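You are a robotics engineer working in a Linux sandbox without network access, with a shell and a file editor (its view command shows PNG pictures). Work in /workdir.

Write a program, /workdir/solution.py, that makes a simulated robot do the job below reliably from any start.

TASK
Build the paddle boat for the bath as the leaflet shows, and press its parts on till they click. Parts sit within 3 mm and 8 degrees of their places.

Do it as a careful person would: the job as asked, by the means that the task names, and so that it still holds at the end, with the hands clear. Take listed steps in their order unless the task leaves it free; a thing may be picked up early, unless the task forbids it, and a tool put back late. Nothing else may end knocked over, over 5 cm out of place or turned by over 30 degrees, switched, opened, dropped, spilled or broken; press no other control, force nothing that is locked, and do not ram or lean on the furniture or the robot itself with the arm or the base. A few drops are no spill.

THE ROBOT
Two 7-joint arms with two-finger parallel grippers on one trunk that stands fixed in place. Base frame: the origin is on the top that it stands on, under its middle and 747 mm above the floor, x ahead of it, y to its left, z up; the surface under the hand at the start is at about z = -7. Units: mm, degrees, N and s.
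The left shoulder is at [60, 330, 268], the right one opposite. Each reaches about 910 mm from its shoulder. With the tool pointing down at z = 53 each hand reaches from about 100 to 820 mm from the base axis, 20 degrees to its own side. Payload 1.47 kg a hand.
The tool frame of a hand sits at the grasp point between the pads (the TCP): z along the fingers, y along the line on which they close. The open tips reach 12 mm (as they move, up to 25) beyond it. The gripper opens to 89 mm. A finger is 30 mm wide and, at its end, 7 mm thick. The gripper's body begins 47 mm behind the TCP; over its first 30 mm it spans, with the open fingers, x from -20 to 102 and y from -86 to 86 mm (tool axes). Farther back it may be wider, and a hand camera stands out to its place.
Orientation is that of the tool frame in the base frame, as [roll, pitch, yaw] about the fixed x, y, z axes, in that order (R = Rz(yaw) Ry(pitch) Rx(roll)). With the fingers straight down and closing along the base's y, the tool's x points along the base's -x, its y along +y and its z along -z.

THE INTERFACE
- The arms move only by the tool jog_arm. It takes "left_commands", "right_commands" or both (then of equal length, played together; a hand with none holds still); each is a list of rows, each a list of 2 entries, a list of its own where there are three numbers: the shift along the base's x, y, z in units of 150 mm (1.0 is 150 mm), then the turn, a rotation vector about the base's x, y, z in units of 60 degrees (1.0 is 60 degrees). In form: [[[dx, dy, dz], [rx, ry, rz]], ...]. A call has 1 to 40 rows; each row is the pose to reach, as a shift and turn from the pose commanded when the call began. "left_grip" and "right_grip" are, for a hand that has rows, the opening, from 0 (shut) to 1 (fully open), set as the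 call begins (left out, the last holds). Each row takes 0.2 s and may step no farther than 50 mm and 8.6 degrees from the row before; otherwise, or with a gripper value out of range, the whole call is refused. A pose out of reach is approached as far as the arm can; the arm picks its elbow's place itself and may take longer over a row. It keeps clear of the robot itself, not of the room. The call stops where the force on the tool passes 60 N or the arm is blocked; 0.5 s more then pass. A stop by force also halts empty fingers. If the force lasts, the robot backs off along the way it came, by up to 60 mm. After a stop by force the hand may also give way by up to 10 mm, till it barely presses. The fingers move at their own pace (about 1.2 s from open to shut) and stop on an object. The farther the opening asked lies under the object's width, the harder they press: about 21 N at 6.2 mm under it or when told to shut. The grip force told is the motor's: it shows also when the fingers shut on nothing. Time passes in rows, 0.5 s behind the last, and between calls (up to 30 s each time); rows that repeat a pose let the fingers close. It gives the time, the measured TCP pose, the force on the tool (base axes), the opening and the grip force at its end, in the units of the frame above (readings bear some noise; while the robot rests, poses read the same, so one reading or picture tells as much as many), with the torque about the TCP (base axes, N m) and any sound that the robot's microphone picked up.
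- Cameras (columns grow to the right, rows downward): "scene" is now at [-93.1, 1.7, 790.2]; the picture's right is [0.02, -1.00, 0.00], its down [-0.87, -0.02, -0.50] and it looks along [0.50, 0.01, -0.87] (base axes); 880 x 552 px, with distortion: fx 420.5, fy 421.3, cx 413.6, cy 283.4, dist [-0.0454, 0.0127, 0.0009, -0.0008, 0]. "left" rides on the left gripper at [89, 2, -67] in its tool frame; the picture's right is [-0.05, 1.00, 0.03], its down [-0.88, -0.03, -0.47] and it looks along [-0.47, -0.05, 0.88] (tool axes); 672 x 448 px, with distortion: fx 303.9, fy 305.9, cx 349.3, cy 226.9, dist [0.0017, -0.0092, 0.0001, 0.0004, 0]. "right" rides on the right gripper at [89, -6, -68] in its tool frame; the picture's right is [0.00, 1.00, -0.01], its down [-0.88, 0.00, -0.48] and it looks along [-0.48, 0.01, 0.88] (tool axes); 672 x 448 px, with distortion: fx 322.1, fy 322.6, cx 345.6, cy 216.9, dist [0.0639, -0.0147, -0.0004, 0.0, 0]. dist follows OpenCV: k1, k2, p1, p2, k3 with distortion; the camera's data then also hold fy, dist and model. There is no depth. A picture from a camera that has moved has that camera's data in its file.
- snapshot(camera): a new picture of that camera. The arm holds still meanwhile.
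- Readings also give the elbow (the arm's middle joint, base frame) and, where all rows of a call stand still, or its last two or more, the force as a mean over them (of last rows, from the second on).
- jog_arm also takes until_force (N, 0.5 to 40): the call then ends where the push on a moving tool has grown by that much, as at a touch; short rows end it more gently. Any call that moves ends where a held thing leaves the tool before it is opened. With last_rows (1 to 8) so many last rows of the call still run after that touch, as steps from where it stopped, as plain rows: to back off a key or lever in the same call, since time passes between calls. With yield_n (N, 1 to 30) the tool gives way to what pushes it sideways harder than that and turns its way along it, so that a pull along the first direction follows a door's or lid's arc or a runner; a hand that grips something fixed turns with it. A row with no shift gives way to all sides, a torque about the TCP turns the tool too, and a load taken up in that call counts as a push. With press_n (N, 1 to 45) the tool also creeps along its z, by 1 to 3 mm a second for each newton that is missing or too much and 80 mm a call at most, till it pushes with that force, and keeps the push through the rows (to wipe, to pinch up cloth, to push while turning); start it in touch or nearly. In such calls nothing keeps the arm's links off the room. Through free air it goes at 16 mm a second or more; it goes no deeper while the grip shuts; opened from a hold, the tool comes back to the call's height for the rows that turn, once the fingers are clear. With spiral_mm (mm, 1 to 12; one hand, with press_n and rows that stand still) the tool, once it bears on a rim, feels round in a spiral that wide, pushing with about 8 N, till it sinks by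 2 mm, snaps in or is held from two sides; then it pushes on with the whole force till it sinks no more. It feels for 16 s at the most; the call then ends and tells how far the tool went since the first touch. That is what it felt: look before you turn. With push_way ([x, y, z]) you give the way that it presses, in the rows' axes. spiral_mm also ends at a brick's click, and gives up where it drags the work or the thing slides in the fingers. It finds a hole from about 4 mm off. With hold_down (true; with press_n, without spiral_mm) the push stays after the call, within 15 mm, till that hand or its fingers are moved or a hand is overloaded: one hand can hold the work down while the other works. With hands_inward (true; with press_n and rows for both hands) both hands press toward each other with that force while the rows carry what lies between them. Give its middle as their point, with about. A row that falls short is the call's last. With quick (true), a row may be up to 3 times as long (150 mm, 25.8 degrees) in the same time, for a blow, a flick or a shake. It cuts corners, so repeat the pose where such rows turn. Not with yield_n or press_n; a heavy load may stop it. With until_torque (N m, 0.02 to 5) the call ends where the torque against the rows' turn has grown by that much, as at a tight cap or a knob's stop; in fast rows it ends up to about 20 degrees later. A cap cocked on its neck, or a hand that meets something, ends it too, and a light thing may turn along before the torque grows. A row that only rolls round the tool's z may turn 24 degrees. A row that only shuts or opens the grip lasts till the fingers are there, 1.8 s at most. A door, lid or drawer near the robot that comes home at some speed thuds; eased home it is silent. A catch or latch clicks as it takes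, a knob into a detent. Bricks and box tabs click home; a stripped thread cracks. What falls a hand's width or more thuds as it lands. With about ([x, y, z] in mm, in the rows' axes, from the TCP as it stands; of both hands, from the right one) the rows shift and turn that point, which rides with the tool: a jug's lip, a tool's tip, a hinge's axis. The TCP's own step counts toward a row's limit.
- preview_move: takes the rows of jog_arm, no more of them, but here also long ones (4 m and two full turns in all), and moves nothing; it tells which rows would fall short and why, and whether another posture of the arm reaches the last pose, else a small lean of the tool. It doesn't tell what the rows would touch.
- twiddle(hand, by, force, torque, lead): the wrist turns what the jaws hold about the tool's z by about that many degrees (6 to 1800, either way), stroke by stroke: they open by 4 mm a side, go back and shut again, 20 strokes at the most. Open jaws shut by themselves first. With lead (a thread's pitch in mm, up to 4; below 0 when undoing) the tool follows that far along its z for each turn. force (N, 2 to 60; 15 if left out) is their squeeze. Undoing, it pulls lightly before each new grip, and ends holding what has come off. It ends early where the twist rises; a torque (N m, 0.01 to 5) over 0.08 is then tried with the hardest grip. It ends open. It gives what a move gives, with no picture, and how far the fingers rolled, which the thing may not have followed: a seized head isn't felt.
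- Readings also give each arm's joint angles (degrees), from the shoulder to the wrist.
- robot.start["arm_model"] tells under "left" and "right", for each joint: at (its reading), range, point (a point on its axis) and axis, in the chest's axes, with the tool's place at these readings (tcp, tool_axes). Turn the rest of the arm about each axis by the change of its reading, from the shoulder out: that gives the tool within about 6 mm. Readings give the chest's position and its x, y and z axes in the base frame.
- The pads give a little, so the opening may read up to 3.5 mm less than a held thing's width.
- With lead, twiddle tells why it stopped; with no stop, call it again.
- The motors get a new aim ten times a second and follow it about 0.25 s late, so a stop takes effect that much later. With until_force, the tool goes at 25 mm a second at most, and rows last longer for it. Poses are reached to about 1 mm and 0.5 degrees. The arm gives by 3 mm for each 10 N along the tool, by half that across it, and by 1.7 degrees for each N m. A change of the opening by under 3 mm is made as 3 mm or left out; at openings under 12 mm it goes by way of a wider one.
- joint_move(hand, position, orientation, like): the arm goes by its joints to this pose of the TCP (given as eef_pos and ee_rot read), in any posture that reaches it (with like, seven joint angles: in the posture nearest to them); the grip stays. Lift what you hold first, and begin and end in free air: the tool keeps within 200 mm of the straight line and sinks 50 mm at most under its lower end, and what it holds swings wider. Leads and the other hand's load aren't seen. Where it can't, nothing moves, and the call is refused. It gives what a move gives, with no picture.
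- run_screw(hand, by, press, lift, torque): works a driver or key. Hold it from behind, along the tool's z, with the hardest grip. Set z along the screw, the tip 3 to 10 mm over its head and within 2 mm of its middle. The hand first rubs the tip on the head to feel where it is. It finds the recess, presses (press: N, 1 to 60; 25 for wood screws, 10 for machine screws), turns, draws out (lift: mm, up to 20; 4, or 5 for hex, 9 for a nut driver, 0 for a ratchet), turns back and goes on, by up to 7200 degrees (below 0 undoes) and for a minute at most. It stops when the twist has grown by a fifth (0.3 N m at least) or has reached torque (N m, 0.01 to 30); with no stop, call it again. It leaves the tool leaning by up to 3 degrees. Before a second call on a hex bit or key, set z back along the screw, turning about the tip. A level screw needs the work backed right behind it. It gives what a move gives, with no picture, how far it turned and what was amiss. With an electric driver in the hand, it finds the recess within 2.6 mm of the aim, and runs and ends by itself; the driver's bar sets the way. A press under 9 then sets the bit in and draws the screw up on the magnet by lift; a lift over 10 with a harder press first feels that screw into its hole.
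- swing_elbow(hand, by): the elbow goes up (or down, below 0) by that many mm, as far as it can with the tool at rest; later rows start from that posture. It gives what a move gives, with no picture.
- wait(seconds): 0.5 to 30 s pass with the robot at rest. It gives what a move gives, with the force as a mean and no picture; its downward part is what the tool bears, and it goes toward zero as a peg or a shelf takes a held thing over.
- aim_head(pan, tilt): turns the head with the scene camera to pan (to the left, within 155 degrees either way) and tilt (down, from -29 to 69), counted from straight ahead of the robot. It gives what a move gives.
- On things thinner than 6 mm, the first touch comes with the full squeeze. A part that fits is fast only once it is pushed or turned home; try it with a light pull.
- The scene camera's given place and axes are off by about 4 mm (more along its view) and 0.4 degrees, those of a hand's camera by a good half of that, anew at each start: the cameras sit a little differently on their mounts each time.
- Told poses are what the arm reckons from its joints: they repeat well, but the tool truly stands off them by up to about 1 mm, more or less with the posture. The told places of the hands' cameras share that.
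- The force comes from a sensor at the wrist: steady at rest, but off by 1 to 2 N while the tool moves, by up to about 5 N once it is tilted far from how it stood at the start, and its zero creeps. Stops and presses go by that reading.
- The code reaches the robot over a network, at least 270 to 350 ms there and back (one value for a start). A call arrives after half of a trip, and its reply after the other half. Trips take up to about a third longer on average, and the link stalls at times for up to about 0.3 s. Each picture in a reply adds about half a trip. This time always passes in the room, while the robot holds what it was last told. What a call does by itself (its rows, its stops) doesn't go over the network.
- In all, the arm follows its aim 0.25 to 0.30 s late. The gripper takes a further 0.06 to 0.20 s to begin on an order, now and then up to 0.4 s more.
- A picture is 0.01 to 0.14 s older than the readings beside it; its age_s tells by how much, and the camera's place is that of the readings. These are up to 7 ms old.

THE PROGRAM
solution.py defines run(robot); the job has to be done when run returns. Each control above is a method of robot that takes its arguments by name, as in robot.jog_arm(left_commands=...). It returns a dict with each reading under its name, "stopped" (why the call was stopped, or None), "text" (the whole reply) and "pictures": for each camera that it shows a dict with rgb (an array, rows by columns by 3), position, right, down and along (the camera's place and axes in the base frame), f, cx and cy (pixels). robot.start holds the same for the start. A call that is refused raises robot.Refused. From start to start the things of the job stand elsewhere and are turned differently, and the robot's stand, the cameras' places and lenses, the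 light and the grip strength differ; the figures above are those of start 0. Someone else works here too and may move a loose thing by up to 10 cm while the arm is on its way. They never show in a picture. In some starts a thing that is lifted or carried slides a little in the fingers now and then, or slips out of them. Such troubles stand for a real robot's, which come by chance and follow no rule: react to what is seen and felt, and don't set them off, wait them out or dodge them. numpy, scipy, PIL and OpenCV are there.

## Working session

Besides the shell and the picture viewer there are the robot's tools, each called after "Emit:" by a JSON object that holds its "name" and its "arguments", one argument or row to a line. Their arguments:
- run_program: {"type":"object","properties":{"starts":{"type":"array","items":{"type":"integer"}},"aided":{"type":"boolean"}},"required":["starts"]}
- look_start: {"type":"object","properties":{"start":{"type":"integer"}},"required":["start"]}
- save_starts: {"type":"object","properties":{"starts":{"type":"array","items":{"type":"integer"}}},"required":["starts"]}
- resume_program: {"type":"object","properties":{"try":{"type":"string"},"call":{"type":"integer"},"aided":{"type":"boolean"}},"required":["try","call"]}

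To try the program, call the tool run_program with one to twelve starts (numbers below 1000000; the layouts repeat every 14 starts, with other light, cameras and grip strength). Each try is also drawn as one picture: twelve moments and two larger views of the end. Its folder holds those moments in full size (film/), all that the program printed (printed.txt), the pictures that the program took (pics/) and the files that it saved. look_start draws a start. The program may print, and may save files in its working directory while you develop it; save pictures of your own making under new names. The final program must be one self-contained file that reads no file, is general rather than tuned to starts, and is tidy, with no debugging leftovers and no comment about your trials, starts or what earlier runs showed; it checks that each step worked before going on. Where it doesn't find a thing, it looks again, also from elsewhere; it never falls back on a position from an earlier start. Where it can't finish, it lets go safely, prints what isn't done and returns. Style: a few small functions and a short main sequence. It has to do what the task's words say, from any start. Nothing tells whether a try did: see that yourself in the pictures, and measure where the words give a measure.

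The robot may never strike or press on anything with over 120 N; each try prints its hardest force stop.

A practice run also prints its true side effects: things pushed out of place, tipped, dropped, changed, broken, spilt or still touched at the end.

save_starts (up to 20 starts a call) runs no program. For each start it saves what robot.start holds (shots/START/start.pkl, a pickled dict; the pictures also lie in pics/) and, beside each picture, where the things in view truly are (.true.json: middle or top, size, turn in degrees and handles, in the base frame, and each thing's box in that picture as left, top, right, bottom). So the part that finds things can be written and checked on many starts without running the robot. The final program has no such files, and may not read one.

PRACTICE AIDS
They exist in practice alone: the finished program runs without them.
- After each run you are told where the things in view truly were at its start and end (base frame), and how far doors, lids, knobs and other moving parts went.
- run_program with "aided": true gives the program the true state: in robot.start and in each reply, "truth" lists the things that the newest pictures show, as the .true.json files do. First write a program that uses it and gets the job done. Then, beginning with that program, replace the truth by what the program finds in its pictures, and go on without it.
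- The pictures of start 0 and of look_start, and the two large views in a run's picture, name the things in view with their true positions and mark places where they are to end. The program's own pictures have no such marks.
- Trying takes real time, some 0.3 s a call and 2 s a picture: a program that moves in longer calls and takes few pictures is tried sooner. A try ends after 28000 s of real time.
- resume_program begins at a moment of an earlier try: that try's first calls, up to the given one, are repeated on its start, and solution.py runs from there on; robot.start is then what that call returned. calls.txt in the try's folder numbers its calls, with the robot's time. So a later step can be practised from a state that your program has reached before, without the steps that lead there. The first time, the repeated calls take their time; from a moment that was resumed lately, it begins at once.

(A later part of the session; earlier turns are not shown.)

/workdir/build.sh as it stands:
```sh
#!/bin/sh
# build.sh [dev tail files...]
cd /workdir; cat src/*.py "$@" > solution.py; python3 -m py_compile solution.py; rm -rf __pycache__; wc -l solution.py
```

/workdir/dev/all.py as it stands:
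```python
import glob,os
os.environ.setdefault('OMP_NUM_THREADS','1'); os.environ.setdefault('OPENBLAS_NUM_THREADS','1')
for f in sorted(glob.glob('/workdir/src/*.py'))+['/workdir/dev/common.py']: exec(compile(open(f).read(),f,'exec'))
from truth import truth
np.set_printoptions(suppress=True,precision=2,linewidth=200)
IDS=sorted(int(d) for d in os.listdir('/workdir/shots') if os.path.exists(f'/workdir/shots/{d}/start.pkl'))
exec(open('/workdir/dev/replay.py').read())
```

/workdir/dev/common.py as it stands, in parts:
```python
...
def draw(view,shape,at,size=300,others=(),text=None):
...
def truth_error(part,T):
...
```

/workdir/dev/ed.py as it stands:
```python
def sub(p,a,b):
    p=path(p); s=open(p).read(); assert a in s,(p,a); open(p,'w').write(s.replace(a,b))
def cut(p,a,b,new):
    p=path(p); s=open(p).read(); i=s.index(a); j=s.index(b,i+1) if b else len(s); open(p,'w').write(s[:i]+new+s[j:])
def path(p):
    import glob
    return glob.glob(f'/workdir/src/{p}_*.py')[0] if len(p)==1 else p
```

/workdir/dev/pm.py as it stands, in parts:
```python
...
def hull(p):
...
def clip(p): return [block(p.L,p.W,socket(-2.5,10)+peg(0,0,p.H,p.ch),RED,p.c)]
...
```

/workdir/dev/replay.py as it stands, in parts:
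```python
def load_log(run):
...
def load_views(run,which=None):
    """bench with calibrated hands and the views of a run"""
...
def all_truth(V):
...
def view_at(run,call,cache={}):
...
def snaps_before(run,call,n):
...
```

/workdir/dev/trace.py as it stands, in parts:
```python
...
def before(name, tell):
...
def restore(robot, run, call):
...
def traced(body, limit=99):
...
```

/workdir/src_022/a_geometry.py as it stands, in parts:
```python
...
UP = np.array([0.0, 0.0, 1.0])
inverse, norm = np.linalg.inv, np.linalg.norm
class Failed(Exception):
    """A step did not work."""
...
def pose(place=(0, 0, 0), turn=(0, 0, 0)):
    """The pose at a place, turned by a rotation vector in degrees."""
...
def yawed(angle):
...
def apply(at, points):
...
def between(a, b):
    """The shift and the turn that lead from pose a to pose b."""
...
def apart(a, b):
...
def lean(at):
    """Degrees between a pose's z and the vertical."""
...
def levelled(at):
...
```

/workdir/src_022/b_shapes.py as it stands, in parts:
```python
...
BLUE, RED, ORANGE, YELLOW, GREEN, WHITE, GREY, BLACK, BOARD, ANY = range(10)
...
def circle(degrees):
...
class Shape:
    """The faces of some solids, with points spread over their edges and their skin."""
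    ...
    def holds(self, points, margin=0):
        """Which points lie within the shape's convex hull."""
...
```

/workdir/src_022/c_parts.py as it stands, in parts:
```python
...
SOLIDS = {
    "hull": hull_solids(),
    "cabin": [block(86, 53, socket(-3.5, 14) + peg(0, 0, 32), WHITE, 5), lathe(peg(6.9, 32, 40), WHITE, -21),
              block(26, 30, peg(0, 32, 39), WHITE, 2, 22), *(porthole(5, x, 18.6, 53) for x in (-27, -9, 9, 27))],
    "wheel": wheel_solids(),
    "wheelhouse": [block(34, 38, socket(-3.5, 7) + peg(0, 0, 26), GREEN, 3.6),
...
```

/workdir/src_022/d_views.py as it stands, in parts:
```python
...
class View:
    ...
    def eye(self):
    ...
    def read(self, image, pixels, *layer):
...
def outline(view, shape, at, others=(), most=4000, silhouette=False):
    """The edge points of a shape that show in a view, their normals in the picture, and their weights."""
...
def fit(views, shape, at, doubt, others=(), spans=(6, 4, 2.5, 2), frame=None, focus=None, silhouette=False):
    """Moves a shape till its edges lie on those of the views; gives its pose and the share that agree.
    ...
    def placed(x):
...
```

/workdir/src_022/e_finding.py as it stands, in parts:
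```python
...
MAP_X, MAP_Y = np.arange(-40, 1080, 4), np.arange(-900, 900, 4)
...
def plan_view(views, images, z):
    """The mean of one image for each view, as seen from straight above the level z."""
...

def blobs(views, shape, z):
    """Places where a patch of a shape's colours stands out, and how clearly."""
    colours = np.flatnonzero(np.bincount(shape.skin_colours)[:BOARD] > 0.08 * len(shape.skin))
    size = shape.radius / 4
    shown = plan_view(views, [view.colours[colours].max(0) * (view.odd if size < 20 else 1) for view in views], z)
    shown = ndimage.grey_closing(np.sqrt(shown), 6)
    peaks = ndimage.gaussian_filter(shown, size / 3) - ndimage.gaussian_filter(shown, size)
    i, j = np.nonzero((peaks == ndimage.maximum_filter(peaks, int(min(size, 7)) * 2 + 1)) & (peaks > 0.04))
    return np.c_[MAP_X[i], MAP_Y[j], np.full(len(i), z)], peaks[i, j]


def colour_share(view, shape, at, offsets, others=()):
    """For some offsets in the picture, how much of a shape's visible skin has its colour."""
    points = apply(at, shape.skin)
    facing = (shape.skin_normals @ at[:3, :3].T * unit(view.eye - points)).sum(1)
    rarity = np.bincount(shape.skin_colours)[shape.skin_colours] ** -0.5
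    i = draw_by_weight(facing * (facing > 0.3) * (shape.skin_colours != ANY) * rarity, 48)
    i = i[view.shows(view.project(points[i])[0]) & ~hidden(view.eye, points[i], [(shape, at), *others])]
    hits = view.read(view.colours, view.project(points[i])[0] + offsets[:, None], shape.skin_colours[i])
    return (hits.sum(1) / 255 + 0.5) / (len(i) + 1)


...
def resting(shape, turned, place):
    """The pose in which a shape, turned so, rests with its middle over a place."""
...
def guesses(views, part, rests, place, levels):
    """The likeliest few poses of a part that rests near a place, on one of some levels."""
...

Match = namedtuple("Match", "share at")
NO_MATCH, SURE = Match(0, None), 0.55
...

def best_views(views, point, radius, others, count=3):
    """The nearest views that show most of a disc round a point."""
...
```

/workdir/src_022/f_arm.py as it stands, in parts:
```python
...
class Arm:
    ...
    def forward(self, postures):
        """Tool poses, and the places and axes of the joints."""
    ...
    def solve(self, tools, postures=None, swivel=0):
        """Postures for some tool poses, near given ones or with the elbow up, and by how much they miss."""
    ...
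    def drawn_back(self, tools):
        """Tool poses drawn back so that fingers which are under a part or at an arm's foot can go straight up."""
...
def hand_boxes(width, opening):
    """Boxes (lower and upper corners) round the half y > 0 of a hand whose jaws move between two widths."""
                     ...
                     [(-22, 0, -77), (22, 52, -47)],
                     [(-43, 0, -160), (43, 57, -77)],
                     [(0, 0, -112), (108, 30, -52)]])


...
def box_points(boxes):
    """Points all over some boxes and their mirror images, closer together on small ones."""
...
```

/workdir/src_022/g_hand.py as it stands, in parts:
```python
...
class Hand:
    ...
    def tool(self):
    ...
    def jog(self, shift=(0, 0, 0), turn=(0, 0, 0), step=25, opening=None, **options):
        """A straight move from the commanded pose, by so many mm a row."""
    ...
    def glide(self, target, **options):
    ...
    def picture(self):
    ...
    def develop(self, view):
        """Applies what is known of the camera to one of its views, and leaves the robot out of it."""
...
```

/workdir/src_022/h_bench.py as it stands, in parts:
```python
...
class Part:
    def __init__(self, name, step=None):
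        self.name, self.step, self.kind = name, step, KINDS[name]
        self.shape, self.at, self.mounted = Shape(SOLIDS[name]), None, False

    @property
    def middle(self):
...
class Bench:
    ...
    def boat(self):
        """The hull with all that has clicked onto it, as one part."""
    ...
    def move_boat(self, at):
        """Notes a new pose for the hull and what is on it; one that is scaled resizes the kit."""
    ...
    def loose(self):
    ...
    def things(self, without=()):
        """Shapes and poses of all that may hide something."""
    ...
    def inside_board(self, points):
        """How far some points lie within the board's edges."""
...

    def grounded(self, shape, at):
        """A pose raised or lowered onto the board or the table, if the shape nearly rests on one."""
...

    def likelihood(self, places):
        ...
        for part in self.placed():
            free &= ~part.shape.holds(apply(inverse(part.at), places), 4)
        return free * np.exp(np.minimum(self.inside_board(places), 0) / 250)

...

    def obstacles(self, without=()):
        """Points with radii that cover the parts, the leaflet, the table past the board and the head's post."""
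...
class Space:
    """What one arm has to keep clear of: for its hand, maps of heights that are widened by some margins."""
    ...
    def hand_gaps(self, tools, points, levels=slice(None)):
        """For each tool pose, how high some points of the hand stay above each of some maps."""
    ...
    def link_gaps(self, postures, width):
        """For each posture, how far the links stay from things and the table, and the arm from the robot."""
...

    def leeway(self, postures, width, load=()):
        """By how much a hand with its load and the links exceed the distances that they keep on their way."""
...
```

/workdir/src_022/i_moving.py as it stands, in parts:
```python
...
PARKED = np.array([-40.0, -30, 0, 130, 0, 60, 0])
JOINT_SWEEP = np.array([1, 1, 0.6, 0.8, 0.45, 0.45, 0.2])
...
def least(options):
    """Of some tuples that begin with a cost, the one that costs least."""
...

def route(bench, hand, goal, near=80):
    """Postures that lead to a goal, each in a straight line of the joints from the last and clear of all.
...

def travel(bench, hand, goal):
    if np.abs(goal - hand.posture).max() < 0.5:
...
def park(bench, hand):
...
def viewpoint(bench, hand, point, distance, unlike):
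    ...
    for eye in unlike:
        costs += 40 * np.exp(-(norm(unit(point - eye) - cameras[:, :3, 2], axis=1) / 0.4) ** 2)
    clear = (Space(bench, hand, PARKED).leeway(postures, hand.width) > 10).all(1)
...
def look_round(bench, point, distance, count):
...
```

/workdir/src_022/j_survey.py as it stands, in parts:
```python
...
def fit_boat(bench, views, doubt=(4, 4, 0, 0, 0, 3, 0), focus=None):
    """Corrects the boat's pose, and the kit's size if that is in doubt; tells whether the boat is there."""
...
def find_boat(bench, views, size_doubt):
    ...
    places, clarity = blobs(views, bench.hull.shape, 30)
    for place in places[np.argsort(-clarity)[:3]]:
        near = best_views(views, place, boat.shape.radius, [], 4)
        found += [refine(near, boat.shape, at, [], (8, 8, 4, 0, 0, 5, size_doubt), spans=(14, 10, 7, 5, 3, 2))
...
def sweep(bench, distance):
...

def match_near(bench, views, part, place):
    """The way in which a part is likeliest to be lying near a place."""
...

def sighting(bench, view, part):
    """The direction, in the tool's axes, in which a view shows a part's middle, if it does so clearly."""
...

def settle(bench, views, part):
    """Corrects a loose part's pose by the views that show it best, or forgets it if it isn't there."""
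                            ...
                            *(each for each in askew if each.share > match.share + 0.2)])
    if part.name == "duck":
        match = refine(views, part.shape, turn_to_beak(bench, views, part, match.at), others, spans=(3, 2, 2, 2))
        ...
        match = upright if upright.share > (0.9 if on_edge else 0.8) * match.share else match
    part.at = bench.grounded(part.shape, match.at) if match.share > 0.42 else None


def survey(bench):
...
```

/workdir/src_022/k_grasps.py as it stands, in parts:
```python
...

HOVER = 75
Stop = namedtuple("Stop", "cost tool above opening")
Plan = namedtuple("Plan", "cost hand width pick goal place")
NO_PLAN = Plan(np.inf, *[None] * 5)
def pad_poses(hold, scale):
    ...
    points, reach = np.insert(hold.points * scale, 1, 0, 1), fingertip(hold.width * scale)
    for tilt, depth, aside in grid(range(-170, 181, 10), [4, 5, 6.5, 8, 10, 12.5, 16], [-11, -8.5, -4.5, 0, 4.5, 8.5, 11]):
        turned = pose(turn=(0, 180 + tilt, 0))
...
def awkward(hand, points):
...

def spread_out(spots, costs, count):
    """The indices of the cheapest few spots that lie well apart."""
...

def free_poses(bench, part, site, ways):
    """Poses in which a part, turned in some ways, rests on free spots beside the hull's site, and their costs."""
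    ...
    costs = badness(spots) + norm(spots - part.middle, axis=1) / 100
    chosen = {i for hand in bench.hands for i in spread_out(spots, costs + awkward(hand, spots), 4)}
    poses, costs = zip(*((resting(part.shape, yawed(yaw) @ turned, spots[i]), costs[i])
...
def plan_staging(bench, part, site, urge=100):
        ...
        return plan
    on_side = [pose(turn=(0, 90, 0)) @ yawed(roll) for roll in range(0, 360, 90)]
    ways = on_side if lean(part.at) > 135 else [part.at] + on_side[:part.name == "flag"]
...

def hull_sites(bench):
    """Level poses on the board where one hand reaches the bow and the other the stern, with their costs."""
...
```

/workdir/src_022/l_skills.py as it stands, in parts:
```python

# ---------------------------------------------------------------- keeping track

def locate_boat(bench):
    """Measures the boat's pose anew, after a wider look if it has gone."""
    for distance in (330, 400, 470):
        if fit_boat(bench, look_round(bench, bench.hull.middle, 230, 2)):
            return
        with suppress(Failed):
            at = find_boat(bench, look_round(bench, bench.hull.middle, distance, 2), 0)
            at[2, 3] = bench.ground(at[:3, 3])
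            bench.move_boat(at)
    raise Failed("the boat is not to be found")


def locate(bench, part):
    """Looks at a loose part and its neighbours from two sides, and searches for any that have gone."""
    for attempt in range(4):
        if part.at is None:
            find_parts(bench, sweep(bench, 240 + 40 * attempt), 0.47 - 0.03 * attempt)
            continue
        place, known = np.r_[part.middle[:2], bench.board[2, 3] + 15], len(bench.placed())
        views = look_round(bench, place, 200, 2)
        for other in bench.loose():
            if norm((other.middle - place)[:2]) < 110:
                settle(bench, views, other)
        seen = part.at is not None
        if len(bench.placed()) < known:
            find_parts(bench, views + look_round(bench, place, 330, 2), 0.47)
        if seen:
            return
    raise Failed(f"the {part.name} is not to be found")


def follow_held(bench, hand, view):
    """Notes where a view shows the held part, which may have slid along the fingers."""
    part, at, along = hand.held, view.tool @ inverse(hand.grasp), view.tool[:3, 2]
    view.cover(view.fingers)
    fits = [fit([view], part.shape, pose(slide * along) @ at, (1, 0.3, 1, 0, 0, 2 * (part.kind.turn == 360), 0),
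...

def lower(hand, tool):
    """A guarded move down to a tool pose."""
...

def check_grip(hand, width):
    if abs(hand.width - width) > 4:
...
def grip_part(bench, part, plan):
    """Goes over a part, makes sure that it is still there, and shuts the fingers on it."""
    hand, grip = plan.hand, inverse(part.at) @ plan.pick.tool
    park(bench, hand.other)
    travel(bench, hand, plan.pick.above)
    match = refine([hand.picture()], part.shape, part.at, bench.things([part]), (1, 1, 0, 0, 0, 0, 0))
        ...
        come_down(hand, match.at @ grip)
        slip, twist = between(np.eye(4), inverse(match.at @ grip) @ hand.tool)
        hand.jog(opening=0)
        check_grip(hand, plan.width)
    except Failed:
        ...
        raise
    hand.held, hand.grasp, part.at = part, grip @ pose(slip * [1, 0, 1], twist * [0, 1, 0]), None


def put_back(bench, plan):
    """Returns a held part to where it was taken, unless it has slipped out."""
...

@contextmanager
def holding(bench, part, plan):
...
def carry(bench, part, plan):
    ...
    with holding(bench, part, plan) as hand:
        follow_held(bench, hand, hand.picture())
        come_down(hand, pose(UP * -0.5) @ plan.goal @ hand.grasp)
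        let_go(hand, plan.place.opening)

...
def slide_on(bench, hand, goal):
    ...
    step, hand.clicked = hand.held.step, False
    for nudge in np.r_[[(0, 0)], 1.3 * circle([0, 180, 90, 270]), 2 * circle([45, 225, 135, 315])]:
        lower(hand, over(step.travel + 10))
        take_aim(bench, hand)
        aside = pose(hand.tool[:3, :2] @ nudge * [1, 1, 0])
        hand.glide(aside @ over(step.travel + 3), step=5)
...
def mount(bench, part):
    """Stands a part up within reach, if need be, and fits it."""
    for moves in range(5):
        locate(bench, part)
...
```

View /workdir/v/a.png

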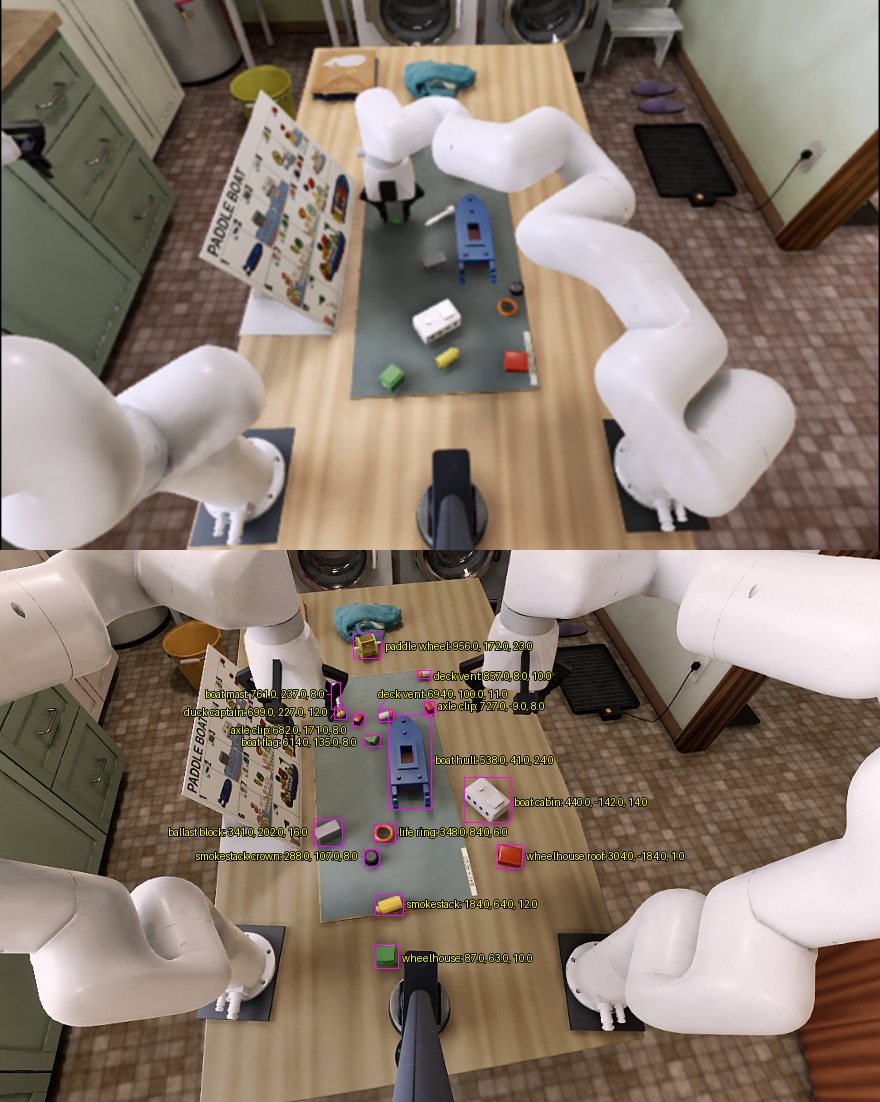

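```bash
cd /workdir && python3 dev/show.py 022_start32 540 552 q text; cat > dev/t65.py <<'E'
exec(open('dev/all.py').read())
b,v=view_at('022_start32',552); h=b.hands[1]; sp=Space(b,h,h.other.posture)
print(h.posture,h.other.posture,h.tool[:3,3]); 
for q in np.linspace(h.posture,PARKED,14): print(q.round(),sp.leeway(q[None],h.width).round()[0],h.arm.forward(q)[0][0,:3,3].round())
log=load_log('022_start32')[1]
for k in range(546,552): print(k+1,log[k][0],np.round(log[k][1].get('like',0)))
E
python3 dev/t65.py; grep -c "aim.*False" runs/02[12]*/trace.txt
```

```text
540 jog r t1128 [-1.1 -0.8 -3.2] -> [462.5  30.2 144.3] w 0.0 F [ 0.3 -0.3  6.8] [ 40  18   2 108   0  54 -47]   
541 jog r t1129 [-1.1 -0.8 -5.1] -> [462.7  30.4 144.2] w 0.0 F [-0.8 -2.3 14.1] [ 40  18   2 108  -1  54 -47]   
542 jog r t1130 [-2.1 -1.9 -7. ] -> [462.5  30.2 144.1] w 0.0 F [-0.4 -1.7 22.7] [ 40  18   2 108  -1  54 -47]   
543 jog r t1131 [-1.9 -1.7 -7. ] -> [462.6  30.6 144. ] w 0.0 F [-0.5 -0.9 32.2] [ 40  18   2 108  -1  54 -46]   
544 jog r t1132 [-2.1 -2.1 -7. ] -> [462.3  30.1 142.9] w 0.0 F [-1.9 -1.7 40.3] [ 40  18   2 108  -1  54 -47] snap  
545 jog r t1133 [ 8.1  7.  29.7] -> [461.9  29.8 143.3] w 0.0 F [-0.2 -0.1  0.7] [ 40  18   2 108  -1  54 -46]   
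546 jog r t1135 [ 0.  0. 75.] -> [462.   29.  217.7] w 0.0 F [ 0.8 -0.2 -0.2] [ 40  14   3 102  -1  65 -47]   
547 jog r t1137 [0. 0. 0.] -> [462.2  29.1 217.5] w 88.7 F [0.9 0.1 0. ] [ 40  14   3 102  -1  65 -47]   
548 joi r t1141 [ 140.8 -124.7   97.4] -> [ 141.1 -124.3   97.3] w 88.7 F [1.  0.3 0. ] [  31   -4    9  151   30   75 -160]   
549 snap right []
550 joi r t1144 [ 228.2 -215.7  124.1] -> [ 229.1 -216.   124.6] w 88.7 F [0.4 0.3 0. ] [  32  -44   -2  170    3   61 -156]   
551 joi r t1146 [  64.2 -126.6  124.1] -> [  64.1 -126.7  124.3] w 88.7 F [ 0.3  0.2 -0.3] [  86  -44    0  170    4   61 -156]   
552 snap right []
[  85.9  -44.    -0.2  169.7    3.5   61.3 -156.2] [-38.4 -30.   -1.1 129.9  -1.   60.1   0.7] [  64.1 -126.7  124.3]
[  86.  -44.   -0.  170.    4.   61. -156.] [103.  66.  42.  16. 213. 245.  20.  73.  60.] [  64. -127.  124.]
[  76.  -43.   -0.  167.    3.   61. -144.] [ 10.  10.  10.  44. 230. 236.  50.  87.  76.] [ 103. -113.  140.]
[  67.  -42.   -0.  164.    3.   61. -132.] [129. 129. 129.  81. 246. 224.  76. 103.  93.] [ 147. -107.  157.]
[  57.  -41.   -0.  161.    3.   61. -120.] [147. 147. 147. 113. 253. 235. 105. 120. 111.] [ 194. -110.  174.]
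[  47.  -40.   -0.  157.    2.   61. -108.] [165. 165. 165. 143. 254. 248. 129. 139. 127.] [ 241. -124.  191.]
[ 37. -39.  -0. 154.   2.  61. -96.] [185. 185. 185. 177. 255. 265. 144. 160. 143.] [ 287. -148.  209.]
[ 28. -38.  -0. 151.   2.  61. -84.] [201. 201. 201. 207. 256. 308. 159. 183. 159.] [ 329. -182.  226.]
[ 18. -36.  -0. 148.   2.  61. -72.] [218. 218. 218. 215. 257. 374. 175. 208. 176.] [ 365. -225.  245.]
[  8. -35.  -0. 145.   1.  60. -60.] [235. 235. 235. 190. 258. 403. 191. 234. 193.] [ 393. -277.  263.]
[ -1. -34.  -0. 142.   1.  60. -48.] [253. 253. 253. 166. 259. 380. 207. 262. 210.] [ 412. -335.  282.]
[-11. -33.  -0. 139.   1.  60. -36.] [272. 272. 272. 145. 260. 360. 223. 291. 229.] [ 420. -397.  301.]
[-21. -32.  -0. 136.   1.  60. -24.] [291. 291. 291. 127. 260. 343. 239. 320. 249.] [ 416. -463.  320.]
[-30. -31.  -0. 133.   0.  60. -12.] [312. 312. 312. 115. 261. 331. 255. 350. 270.] [ 400. -528.  339.]
[-40. -30.   0. 130.   0.  60.   0.] [335. 335. 335. 109. 262. 324. 271. 381. 292.] [ 370. -591.  359.]
547 jog_arm 0
548 joint_move [  39.   -4.    0.  152.   29.   75. -159.]
549 snapshot 0
550 joint_move [  31.  -44.    0.  170.    4.   61. -157.]
551 joint_move [  85.  -44.    0.  170.    4.   61. -157.]
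552 snapshot 0
runs/021_start0/trace.txt:0
runs/021_start19/trace.txt:0
runs/021_start25/trace.txt:0
runs/021_start27/trace.txt:1
runs/022_start21/trace.txt:0
runs/022_start22/trace.txt:0
runs/022_start25/trace.txt:7
runs/022_start27/trace.txt:1
runs/022_start29/trace.txt:0
runs/022_start31/trace.txt:0
runs/022_start32/trace.txt:0
runs/022_start34/trace.txt:0
```

```bash
cd /workdir && python3 - <<'E'
exec(open('dev/ed.py').read())
# A: proof
cut('e','Match = namedtuple','def best_views','''# A match: the share of a shape's outline that some views bear out, that share weighed by how much
# outline there is, and the pose.
Match = namedtuple("Match", "share proof at")
NO_MATCH, SURE = Match(0, 0, None), 0.55


def best_match(matches, by="share"):
    return max(matches, key=lambda match: getattr(match, by), default=NO_MATCH)


def refine(views, shape, at, others, doubt=(4, 4, 2, 6, 6, 8, 0), favour=1.0, **options):
    """Fits a shape and tells how well its edges and colours agree."""
    at, share = fit(views, shape, at, doubt, others, **options)
    lengths = [outline(view, shape, at, others)[2].sum() for view in views]
    colours = [colour_share(view, shape, at, np.zeros((1, 2)), others)[0] for view in views]
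    share *= np.interp(np.dot(colours, lengths) / max(sum(lengths), 60), [0.1, 0.5, 1], [0, 0.9, 1])
    return Match(share, favour * share * np.sqrt(sum(lengths)), at)


''')
# E: blobs
cut('e','def blobs','def colour_share','''def blobs(views, shape, z):
    """Places where a patch of a shape's colours stands out, by itself or against the ground, and how clearly."""
    colours = np.flatnonzero(np.bincount(shape.skin_colours)[:BOARD] > 0.08 * len(shape.skin))
    size, masks = shape.radius / 4, [view.colours[colours].max(0) for view in views]
    odd = plan_view(views, [mask * (view.odd if size < 20 else 1) for view, mask in zip(views, masks)], z)
    peaks = np.array([ndimage.gaussian_filter(shown, size / 3) - ndimage.gaussian_filter(shown, size)
                      for shown in (ndimage.grey_closing(np.sqrt(odd), 6), plan_view(views, masks, z))])
    window = int(min(size, 7)) * 2 + 1
    k, i, j = np.nonzero((peaks == ndimage.maximum_filter(peaks, (1, window, window))) & (peaks > 0.04))
    return np.c_[MAP_X[i], MAP_Y[j], np.full(len(i), z)], peaks[k, i, j]


def spread_out(spots, costs, count, distance):
    """The indices of the cheapest few spots that lie some distance apart."""
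    for _ in range(count):
        if np.isfinite(costs).any():
            yield (i := np.argmin(costs))
            costs = np.where(norm(spots - spots[i], axis=1) < distance, np.inf, costs)


''')
cut('k','def spread_out','def free_poses','')
sub('k','costs + awkward(hand, spots), 4)}','costs + awkward(hand, spots), 4, 70)}')
sub('j','''    for place in places[np.argsort(-clarity)[:3]]:
''','''    for place in places[list(spread_out(places, -clarity, 3, 50))]:
''')
cut('j','def match_near','def sighting','''def match_near(bench, views, part, place, count=3):
    """The way in which a part is likeliest to be lying near a place, on the ground or on the boat."""
    def plausible(at):
        return not bench.taken(part, at) and best_views(near, apply(at, part.shape.middle), part.shape.radius, others)

    others = bench.things([part])
    near = best_views(views, place, part.shape.radius, others, count)
    found = [refine(near, part.shape, at, others, (5, 5, 3, 9, 9, 9, 0), favour, spans=(8, 6, 4, 3, 2, 2))
             for rests, favour in ((part.kind.rests, 0.98), (part.kind.rare, 0.97 if bench.restless else 0.9))
             for at in near and guesses(near, part, rests, place, bench.levels(place))]
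    return best_match((match for match in found if plausible(match.at)), "proof")


def find_parts(bench, views, enough, heights=(14,)):
    """Looks at some heights for the parts whose places aren't known, the large ones first."""
    for part in sorted(bench.parts, key=lambda part: -np.prod(np.ptp(part.shape.corners, axis=0))):
        if part.at is None:
            places, clarity = map(np.concatenate, zip(*(blobs(views, part.shape, bench.board[2, 3] + z) for z in heights)))
            chance, best = clarity * bench.likelihood(places), NO_MATCH
            for i in spread_out(places, -chance, 30, 15):
                if chance[i] and best.share < SURE:
                    best = best_match([best, match_near(bench, views, part, places[i])])
            part.at = best.at if best.share > enough else None


''')
cut('j','def settle','    if part.name == "duck"','''def settle(bench, views, part, count=3):
    """Corrects a loose part's pose by the views that show it best, or forgets it if it isn't there."""
    others = bench.things([part])
    views = best_views(views, part.middle, part.shape.radius, others, count)
    match = best_match([refine(views, part.shape, part.at, others),
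                        match_near(bench, views, part, part.middle, count)], "proof")
    if 0.15 < match.share < 0.6:
        askew = [refine(views, part.shape, match.at @ pose(UP * 3, (*tilt, 0)), others, spans=(10, 7, 5, 3, 2))
                 for tilt in 16 * circle(range(0, 360, 60))]
        match = best_match([match, *(each for each in askew if each.share > match.share + 0.2)])
''')
# B, H
cut('h','    def grounded','    def obstacles','''    def over_boat(self, places):
        """Whether some places are above the hull's deck."""
        x, y, z = apply(inverse(self.hull.at), places).T / self.scale
        return (np.abs(x) < 130) & (np.abs(y) < 45) & (z > 38)

    def levels(self, place):
        """The heights on which a part near a place may rest."""
        ground = np.unique([self.ground(place, margin) for margin in (-30, 30)])
        return place[2] - np.array([22, 14, 6]) if self.over_boat(place) else ground

    def grounded(self, shape, at):
        """A pose raised or lowered onto the board or the table, if the shape nearly rests on one."""
        corners = apply(at, shape.corners)
        rise = min(((self.ground(corners, margin) - corners[:, 2]).max() for margin in (-20, -6, 0, 8)), key=abs)
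        return pose(UP * rise * (rise > -4)) @ at

    def likelihood(self, places):
        """How likely a loose part is to lie at some places: near the board and not in or behind something."""
        along, behind, height = apply(inverse(self.leaflet), places).T
        free = ((behind < 10) | (np.abs(along) > 215)) & ((height < 30) | self.over_boat(places))
        for base in [np.zeros(3)] + [hand.arm.shoulder for hand in self.hands]:
            free &= np.abs(places - base)[:, :2].max(1) > (75 if base.any() else 60)
        for part in self.placed():
            free &= ~part.shape.holds(apply(inverse(part.at), places), 2)
        return free * np.exp(np.minimum(self.inside_board(places), 0) / 250)

    def taken(self, part, at):
        """Whether a part in some pose would be inside another one."""
        skin = apply(at, part.shape.skin)
        beside = [part, self.hull] if self.over_boat(skin.mean(0)) else [part]
        return any(shape.holds(apply(inverse(there), skin)).mean() > 0.3 for shape, there in self.things(beside))

''')
# F: body
sub('f','''                     [(-43, 0, -160), (43, 57, -77)],
''','''                     [(-43, 0, -160), (43, 57, -77)],
                     [(-59, 0, -160), (-43, 30, -98)],
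''')
# G: route
cut('i','def route','def travel','''def route(bench, hand, goal, tight=False):
    """Postures that lead to a goal, each in a straight line of the joints from the last and clear of all.

    Near either end, the way may be as narrow as it is at that end. A tight way takes more detours and less room.
    """
    arm, space = hand.arm, Space(bench, hand, hand.other.posture)
    load = apply(inverse(hand.grasp), hand.held.shape.skin) if hand.held else ()
    swivel = (goal - hand.posture) * np.eye(7)[0]
    ends = np.array([hand.posture, goal, (hand.posture + goal) / 2, hand.posture + swivel, goal - swivel])
    raised = [arm.solve(pose(UP * z) @ arm.forward(ends)[0], ends)[0] for z in (40, 110, 210, 320)]
    folded = np.where([1, 0, 0, 0, 0, 0, 1], ends, PARKED)
    scattered = ends[:2] + bench.random.uniform(-12, 12, (12 * tight, 2, 7)) / JOINT_SWEEP
    stops = np.r_[ends, np.clip(np.concatenate([*raised, folded, *scattered]), arm.low, arm.high)]
    at_ends, places = space.leeway(ends[:2], hand.width, load, tight), arm.forward(ends[:2])[0][:, :3, 3]

    def shortfall(a, b):
        way = np.linspace(stops[a], stops[b], int(np.abs((stops[a] - stops[b]) * JOINT_SWEEP).max()) + 3)
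        near_end = cdist(arm.forward(way)[0][:, :3, 3], places) < (240 if tight else 80)
        allowed = (near_end[..., None] * (at_ends - 3)).min(1, initial=0)
        return (allowed - space.leeway(way, hand.width, load, tight)).max()

    lengths, checked = cdist(stops * JOINT_SWEEP, stops * JOINT_SWEEP) + 25, set()
    while (before := dijkstra(lengths, indices=0, return_predecessors=True)[1])[1] >= 0:
        path = [1]
        while path[0]:
            path.insert(0, before[path[0]])
        legs = set(itertools.pairwise(path)) - checked
        if not legs:
            return stops[path]
        checked |= legs
        for leg in legs:
            short = shortfall(*leg)
            lengths[leg] = (lengths[leg] + 1000 * (short > 0)) * (short < 9)
    if tight:
        raise Failed(f"no free way for the {hand.name} arm")
    return route(bench, hand, goal, True)


''')
cut('h','    def leeway',None,'''    def leeway(self, postures, width, load=(), tight=False):
        """By how much a hand with its load and the links exceed the distances that they keep on their way."""
        tools, points = self.arm.forward(postures)[0], np.array([*box_points(hand_boxes(width, width)), *load])
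        return np.c_[self.hand_gaps(tools, points, slice(1, 4 if tight else None, 2)) - 15,
                     self.link_gaps(postures, width) - 12,
                     (tools[:, 2, :3] @ points.T).min(1) + tools[:, 2, 3] - self.floor]
''')
sub('i',"axis=1) / 0.4) ** 2)","axis=1) / (0.3 + len(unlike) / 10)) ** 2)")
# F: flag goals
cut('k','    on_side = [pose(turn','def hull_sites','''    if lean(part.at) > 135:
        ways = [ON_SIDE @ yawed(roll) for roll in range(0, 360, 90)]
    else:
        rolls = np.copysign([0, 10, 30] if part.name == "flag" else [], part.at[2, 1])
        ways = [part.at] + [ON_SIDE @ yawed(roll) for roll in rolls]
    lying, costs = free_poses(bench, part, site, ways)
    handy = best_plan(bench, upright, lying, costs).goal
    costs += [urge - 10 if np.array_equal(at, handy) else urge + 50 for at in lying]
    costs += urge * (part.name == "flag") * np.abs(lying[:, 2, 1])
    return least([plan, best_plan(bench, part, lying, costs)])


''')
sub('k','HOVER = 75\n','HOVER = 75\nON_SIDE = pose(turn=(0, 90, 0))\n')
# D
sub('l','''    """Measures the boat's pose anew, after a wider look if it has gone."""
    for distance in (330, 400, 470):
        if fit_boat(bench, look_round(bench, bench.hull.middle, 230, 2)):
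            return
        with suppress(Failed):
            at = find_boat(bench, look_round(bench, bench.hull.middle, distance, 2), 0)
            at[2, 3] = bench.ground(at[:3, 3])
            bench.move_boat(at)
''','''    """Measures the boat's pose anew, after a wider look if it has gone."""
    for distance in (330, 400, 470, 470):
        at = levelled(bench.hull.at)
        at[2, 3] = bench.ground(at[:3, 3], 20)
        bench.move_boat(at)
        if fit_boat(bench, look_round(bench, bench.hull.middle, 230, 2)):
            return
        with suppress(Failed):
            bench.move_boat(find_boat(bench, look_round(bench, bench.hull.middle, distance, 2), 0))
''')
cut('l','def locate(','def follow_held','''def locate(bench, part):
    """Looks at a loose part and its neighbours, after a mishap from all round, and searches for any that have gone."""
    heights, sides = (14, 50, 82, 118), 2 if part.trusted else 5
    for attempt in range(5):
        if part.at is None:
            find_parts(bench, sweep(bench, 240 + 30 * attempt), 0.47 - 0.02 * attempt, heights)
            continue
        place, known = part.middle, len(bench.placed())
        views = look_round(bench, place, 200, sides if attempt == 0 else 5)
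        for other in bench.loose():
            if norm((other.middle - place)[:2]) < 110:
                settle(bench, views, other, len(views))
        part.trusted = part.at is not None
        if len(bench.placed()) < known:
            find_parts(bench, views + look_round(bench, place, 330, 2), 0.47, heights)
        if part.trusted:
            return
    raise Failed(f"the {part.name} is not to be found")


''')
E
grep -n "fit_boat\|best_match\|Match(" src/*.py | head -30
```

```text
src/e_finding.py:133:NO_MATCH, SURE = Match(0, 0, None), 0.55
src/e_finding.py:136:def best_match(matches, by="share"):
src/e_finding.py:146:    return Match(share, favour * share * np.sqrt(sum(lengths)), at)
src/j_survey.py:5:def fit_boat(bench, views, doubt=(4, 4, 0, 0, 0, 3, 0), focus=None):
src/j_survey.py:23:    match = best_match(found)
src/j_survey.py:96:    if not fit_boat(bench, views, (4, 4, 4, 0, 0, 3, 3)):
src/j_survey.py:111:    return best_match((match for match in found if plausible(match.at)), "proof")
src/j_survey.py:122:                    best = best_match([best, match_near(bench, views, part, places[i])])
src/j_survey.py:172:    match = best_match([refine(views, part.shape, part.at, others),
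src/j_survey.py:177:        match = best_match([match, *(each for each in askew if each.share > match.share + 0.2)])
src/l_skills.py:11:        if fit_boat(bench, look_round(bench, bench.hull.middle, 230, 2)):
src/l_skills.py:58:    return fit_boat(bench, [view], focus=part.step.place)
src/l_skills.py:257:            fit_boat(bench, views, focus=part.step.place)
```

```bash
cd /workdir && python3 - <<'E'
exec(open('dev/ed.py').read())
sub('h','''        self.shape, self.at, self.mounted = Shape(SOLIDS[name]), None, False
''','''        self.shape, self.at = Shape(SOLIDS[name]), None
        self.mounted = self.tumbled = False
''')
sub('j','0.97 if bench.restless else 0.9','0.97 if part.tumbled else 0.9')
sub('j','''    part.at = bench.grounded(part.shape, match.at) if match.share > 0.42 else None
''','''    part.at = bench.grounded(part.shape, match.at) if match.share > 0.42 else None
    part.tumbled |= part.at is None
''')
cut('l','def locate_boat','def follow_held','''def locate_boat(bench):
    """Measures the boat's pose anew, level or else askew, after a wider look if it has gone."""
    for distance in (330, 400, 470, 470):
        at = levelled(bench.hull.at)
        at[2, 3] = bench.ground(at[:3, 3], 20)
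        bench.move_boat(at)
        views = look_round(bench, bench.hull.middle, 230, 2)
        if fit_boat(bench, views) or fit_boat(bench, views, (6, 6, 10, 10, 6, 4, 0)):
            return
        with suppress(Failed):
            bench.move_boat(find_boat(bench, views + look_round(bench, bench.hull.middle, distance, 2), 0))
    raise Failed("the boat is not to be found")


def locate(bench, part):
    """Looks at a loose part and its neighbours, after a mishap from all round, and searches for any that have gone."""
    part.tumbled |= bench.restless > 0
    for attempt in range(6):
        if part.at is None:
            find_parts(bench, sweep(bench, 240 + 25 * attempt), 0.47 - 0.02 * attempt, ALL_HEIGHTS)
            continue
        place, known = part.middle, len(bench.placed())
        views = look_round(bench, place, 200, 5 if part.tumbled else 2)
        for other in bench.loose():
            if norm((other.middle - place)[:2]) < 110:
                settle(bench, views, other, len(views))
        seen = part.at is not None
        if len(bench.placed()) < known:
            find_parts(bench, views + look_round(bench, place, 330, 2), 0.47, ALL_HEIGHTS)
        if seen:
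            return
    raise Failed(f"the {part.name} is not to be found")


''')
sub('l','# ---------------------------------------------------------------- keeping track\n','# ---------------------------------------------------------------- keeping track\n\nALL_HEIGHTS = (14, 50, 82, 118)\n\n')
cut('l','def lower','def check_grip','''def lower(hand, tool, slack=3.5):
    """A guarded move down to a tool pose."""
    hand.glide(tool, step=5, until_force=6)
    if apart(hand.tool, tool)[0] > slack:
        raise Failed("something is in the way")


def come_down(hand, tool, slack=3.5):
    for each in (hand.arm.drawn_back(tool), tool):
        lower(hand, each, slack)


''')
sub('l','''        slip, twist = between(np.eye(4), inverse(match.at @ grip) @ hand.tool)
        hand.jog(opening=0)
''','''        if part.name == "flag" and lean(part.at) > 50:
            hand.jog(UP * -3, step=0.75, until_force=2.5)
        hand.jog(opening=0)
''')
sub('l','''    hand.held, hand.grasp, part.at = part, grip @''','''    slip, twist = between(np.eye(4), inverse(match.at @ grip) @ hand.tool)
    hand.held, hand.grasp, part.at = part, grip @''')
sub('l','''    """Goes over a part, makes sure that it is still there, and shuts the fingers on it."""''','''    """Goes over a part, makes sure that it is still there, and shuts the fingers on it.

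    For the lying flag, which leaves them little to hold, the fingers first feel for the ground.
    """''')
cut('l','def put_back','@contextmanager','''def put_back(bench, part, plan):
    """Returns a held part to where it was taken or, if it has slipped out, notes it on the ground below."""
    hand = plan.hand
    hand.jog(UP * np.clip(plan.place.tool[2, 3] + HOVER - hand.tool[2, 3], 0, HOVER))
    if hand.width > 5:
        with suppress(Failed):
            park(bench, hand.other)
            travel(bench, hand, plan.pick.above)
            come_down(hand, plan.pick.tool)
        hand.jog(UP * (plan.pick.tool[2, 3] - hand.tool[2, 3]), step=5, until_force=4)
    let_go(hand, plan.pick.opening)
    part.at = resting(part.shape, part.at, [*part.middle[:2], bench.ground(part.middle)])


''')
sub('l','put_back(bench, plan)','put_back(bench, part, plan)')
sub('l','''        follow_held(bench, hand, hand.picture())
        come_down(hand, pose(UP * -0.5) @ plan.goal @ hand.grasp)
''','''        with suppress(Failed):
            follow_held(bench, hand, hand.picture())
        come_down(hand, pose(UP * -0.5) @ plan.goal @ hand.grasp, slack=10)
''')
sub('l','''    for nudge in np.r_[[(0, 0)], 1.3 * circle([0, 180, 90, 270]), 2 * circle([45, 225, 135, 315])]:
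        lower(hand, over(step.travel + 10))
        take_aim(bench, hand)
''','''    for nudge in np.r_[[(0, 0)], (1.3 + bench.restless / 20) * circle(np.add([0, 180, 90, 270], 9 * bench.restless))]:
        lower(hand, over(step.travel + 10))
        if not take_aim(bench, hand) and nudge.any():
            raise Failed("the boat has moved")
''')
sub('l','for moves in range(5):','for moves in range(7):')
sub('k','[-11, -8.5, -4.5, 0, 4.5, 8.5, 11]','[-11, -8.5, -6.5, -4, 0, 4, 6.5, 8.5, 11]')
E
cat > dev/t66.py <<'E'
# survey regression: find all parts again from the survey's views
exec(open('dev/all.py').read())
for run in sys.argv[1:]:
    S=pickle.load(open(f'runs/{run}/states.pkl','rb')); c0=min(S); t0=time.time()
    b,V=load_views(run,range(len(snaps_before(run,c0,99)))); restore(b,run,c0)
    for v in V: v.hand.develop(v)
    old={id(p):p.at for p in b.parts}
    for p in b.parts[1:]: p.at=None
    t1=time.time(); find_parts(b,V,0.5); t2=time.time()
    for p in b.loose(): settle(b,V,p)
    t3=time.time(); find_parts(b,V,0.47); T=all_truth(V); out=[]
    for p in b.parts[1:]:
        e,t=truth_error(p,T)
        if e is None: out.append(p.name+(' LOST' if p.at is None else ' no truth')+(' (before too)' if old[id(p)] is None else ''))
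        else:
            d=p.at[:3,2] if lean(p.at)>50 else p.at[:3,0]
            if norm(e)>2.8 or abs(lean(p.at)-t['tilt'])>7: out.append(f"{p.name} {e.round(1)} L{lean(p.at):.0f}/{t['tilt']}")
            o=[a for q in b.parts if q.name==p.name and (a:=old[id(q)]) is not None and norm(apply(a,p.shape.middle)-p.middle)<15]
            if o and o[0][:3,2]@p.at[:3,2]<0.9: out.append(p.name+' FLIPPED')
    print(run,f'{t2-t1:.0f}s {t3-t2:.0f}s {time.time()-t3:.0f}s',out,flush=True)
E
ls -d runs/*/ | tr '\n' ' '; (python3 dev/t66.py 022_start34 022_start25 022_start21 022_start29 > v/s1.txt 2>&1 &  python3 dev/t66.py 022_start32 022_start27 022_start22 022_start31 > v/s2.txt 2>&1; wait; cat v/s1.txt v/s2.txt)
```

```text
runs/002_start15/ runs/003_start15/ runs/004_start15/ runs/005_start8/ runs/007_start12/ runs/008_start2/ runs/008_start20/ runs/009_start13/ runs/009_start4/ runs/010_start0/ runs/010_start1/ runs/010_start10/ runs/010_start11/ runs/010_start12/ runs/010_start2/ runs/010_start3/ runs/010_start5/ runs/010_start6/ runs/010_start7/ runs/010_start8/ runs/011_start1/ runs/011_start2/ runs/012_start1/ runs/013_start1/ runs/014_start1/ runs/014_start4/ runs/015_start16/ runs/015_start27/ runs/016_start19/ runs/016_start34/ runs/017_start0/ runs/017_start19/ runs/017_start25/ runs/017_start27/ runs/018_start0/ runs/019_start0/ runs/020_start0/ runs/021_start0/ runs/021_start19/ runs/021_start25/ runs/021_start27/ runs/022_start21/ runs/022_start22/ runs/022_start25/ runs/022_start27/ runs/022_start29/ runs/022_start31/ runs/022_start32/ runs/022_start34/ runs/023_start16/ runs/023_start22/ runs/023_start29/ 022_start34 31s 20s 0s ['roof [ 0.5 -0.4 -3.4] L0/7']
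022_start25 55s 20s 0s ['vent [-321.1  223.1    0.4] L0/83']
022_start21 54s 24s 0s []
022_start29 35s 21s 0s []
022_start32 26s 18s 0s []
022_start27 28s 18s 0s []
022_start22 44s 21s 22s ['mast [10.1  5.9  0.7] L94/95']
022_start31 45s 22s 0s []
```

```bash
cd /workdir && cat > dev/t67.py <<'E'
exec(open('dev/all.py').read())
ims=[]
for run,name in (('022_start25','vent'),('022_start22','mast')):
    S=pickle.load(open(f'runs/{run}/states.pkl','rb')); c0=min(S)
    b,V=load_views(run,range(len(snaps_before(run,c0,99)))); restore(b,run,c0)
    for v in V: v.hand.develop(v)
    P=[p for p in b.parts if p.name==name]; print([p.at is not None and p.middle for p in P],[t['centre'] for t in all_truth(V) if name in t['name']])
    for p in P: p.at=None
    mn=match_near
    def match_near(b,V,p,pl,*a):
        m=mn(b,V,p,pl,*a); print(pl,round(m.share,2),m.at is not None and (apply(m.at,p.shape.middle),round(lean(m.at))))
        if m.share>0.42: ims.extend(draw(v,p.shape,m.at,200,text=f'{m.share:.2f}') for v in (best_views(V,pl,p.shape.radius,b.things([p]))*3)[:3])
        return m
    find_parts(b,V,0.5); match_near=mn; del V
ims+= [ims[0]*0]*(-len(ims)%6)
cv2.imwrite('v/a.png',np.vstack([np.hstack(ims[i:i+6]) for i in range(0,len(ims),6)]))
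E
python3 dev/t67.py
```

```text
[array([419.32, 140.11,  16.66]), array([482.72, 215.97,  17.25])] [[420.0, 140.0, 17.0], [483.0, 216.0, 16.0]]
[412.   144.    19.95] 0.75 (array([419.31, 140.08,  17.16]), 85)
[148.   440.    19.95] 0.59 (array([162.38, 438.97,  16.06]), 3)
[array([ 853.08, -169.14,    9.68])] [[843.0, -175.0, 9.0]]
[896.   -36.    14.68] 0.16 (array([923.47, -49.33,   2.57]), 96)
[844.   -20.    14.68] 0.18 (array([867.5 ,  -1.89,  -1.8 ]), 94)
[908.   -24.    14.68] 0.24 (array([926.28, -49.57,  -2.03]), 97)
[ 880.   -156.     14.68] 0.47 (array([ 853.08, -169.14,    9.68]), 94)
[ 240.   -184.     14.68] 0.4 (array([ 265.61, -199.3 ,   10.94]), 92)
[284.    84.    14.68] 0.18 (array([262.64,  74.51,  -1.94]), 91)
[ 660.   -236.     14.68] 0.04 (array([ 628.95, -267.61,    2.36]), 98)
[ 804.   -276.     14.68] 0.05 (array([ 813.78, -301.11,    8.58]), 93)
[744.    60.    14.68] 0.42 (array([740.26,  61.04,   1.76]), 93)
[ -40.   -320.     14.68] 0.46 (array([ -20.93, -325.79,    3.06]), 91)
[852.   184.    14.68] 0 False
[344.   -76.    14.68] 0.06 (array([ 371.11, -103.32,    9.2 ]), 91)
[ 768.   -160.     14.68] 0.07 (array([ 796.29, -183.83,   11.03]), 97)
[ 584.   -348.     14.68] 0.06 (array([ 580.61, -365.26,    8.72]), 86)
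[1000.    212.     14.68] 0.0 (array([994.03, 227.74,   1.64]), 92)
[900.   228.    14.68] 0 False
[ 772.   -288.     14.68] 0.0 (array([ 749.87, -290.02,    7.92]), 87)
[316.   300.    14.68] 0.22 (array([329.86, 324.03,   1.61]), 93)
[256.   -52.    14.68] 0.0 (array([245.45, -22.51,   7.11]), 92)
[380.   100.    14.68] 0.01 (array([396.29, 124.67,   9.36]), 100)
[-40.   328.    14.68] 0.24 (array([-18.56, 333.87,   2.14]), 93)
[ 876.   -244.     14.68] 0.02 (array([ 881.37, -268.5 ,    3.79]), 92)
[ 676.   -260.     14.68] 0.05 (array([ 683.85, -275.85,    9.83]), 98)
[ 240.   -116.     14.68] 0.0 (array([ 218.91, -141.82,    1.63]), 91)
[244.   344.    14.68] 0.2 (array([268.41, 337.14,   1.9 ]), 96)
[300.   320.    14.68] 0.14 (array([326.17, 325.69,   1.28]), 102)
[1076.   -256.     14.68] 0.15 (array([1100.75, -246.41,    3.32]), 95)
[ 484.   -392.     14.68] 0.02 (array([ 502.58, -361.1 ,    3.59]), 89)
[396.    56.    14.68] 0.01 (array([400.58,  79.65,  43.57]), 4)
[188.   164.    14.68] 0.02 (array([181.46, 184.31,   2.38]), 94)
```

View /workdir/v/a.png

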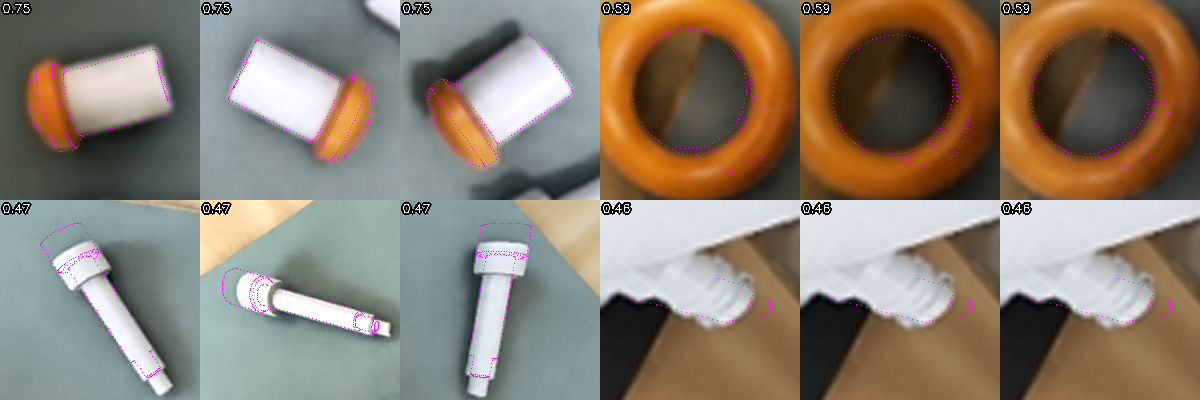

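```bash
cd /workdir && python3 - <<'E'
exec(open('dev/ed.py').read())
sub('h',"apply(inverse(part.at), places), 2)","apply(inverse(part.at), places), 4)")
sub('h',"np.array([22, 14, 6])","np.array([25, 17, 9])")
sub('l',"(14, 50, 82, 118)","(14, 55, 88, 124)")
sub('h',".mean() > 0.3 for shape",".mean() > 0.2 for shape")
sub('h',"free &= np.abs(places - base)[:, :2].max(1) > (75 if base.any() else 60)","free &= np.maximum(places[:, 0] - base[0], np.abs(places[:, 1] - base[1])) > (75 if base.any() else 60)")
sub('j','''                    best = best_match([best, match_near(bench, views, part, places[i])])
''','''                    match = match_near(bench, views, part, places[i])
                    if 0.35 < match.share < SURE:
                        match = best_match([match, match_near(bench, views, part, apply(match.at, part.shape.middle))])
                    best = best_match([best, match])
''')
E
cat > dev/tail_x.py <<'E'
CASES = [('022_start25', 220, 2), ('022_start21', 348, 1), ('022_start29', 787, 1), ('022_start32', 547, 1)]
def body(robot):
    def when(c): return [r for n, a, r in pickle.load(open(f'/workdir/runs/{c[0]}/log.pkl', 'rb'))[1][:c[1]] if n != 'snapshot' and not isinstance(r, str)][-1]
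    t = robot.wait(seconds=0.5)['t']
    name, call, n = min(CASES, key=lambda c: abs(when(c)['t'] - t)); print(name, t)
    b = restore(robot, name, call)
    for p in [p for p in b.parts[1:] if not p.mounted][:n]:
        if p.at is not None and p.middle[2] > 60: p.at = resting(p.shape, p.at, [*p.middle[:2], b.board[2, 3]])
        persist(b, mount, p)
run = traced(body, 6)
E
./build.sh dev/recorder.py dev/trace.py dev/tail_x.py; for r in 25 21 29 32; do grep -c "no way there" runs/022_start$r/trace.txt; done; grep "no way there" runs/022_start2[15]/trace.txt | cut -c1-80
```

```text
2011 solution.py
1
1
0
0
runs/022_start21/trace.txt:378 FAILED it found no way there; nothing moved ['gri
runs/022_start25/trace.txt:432 FAILED it found no way there; nothing moved ['hol
```

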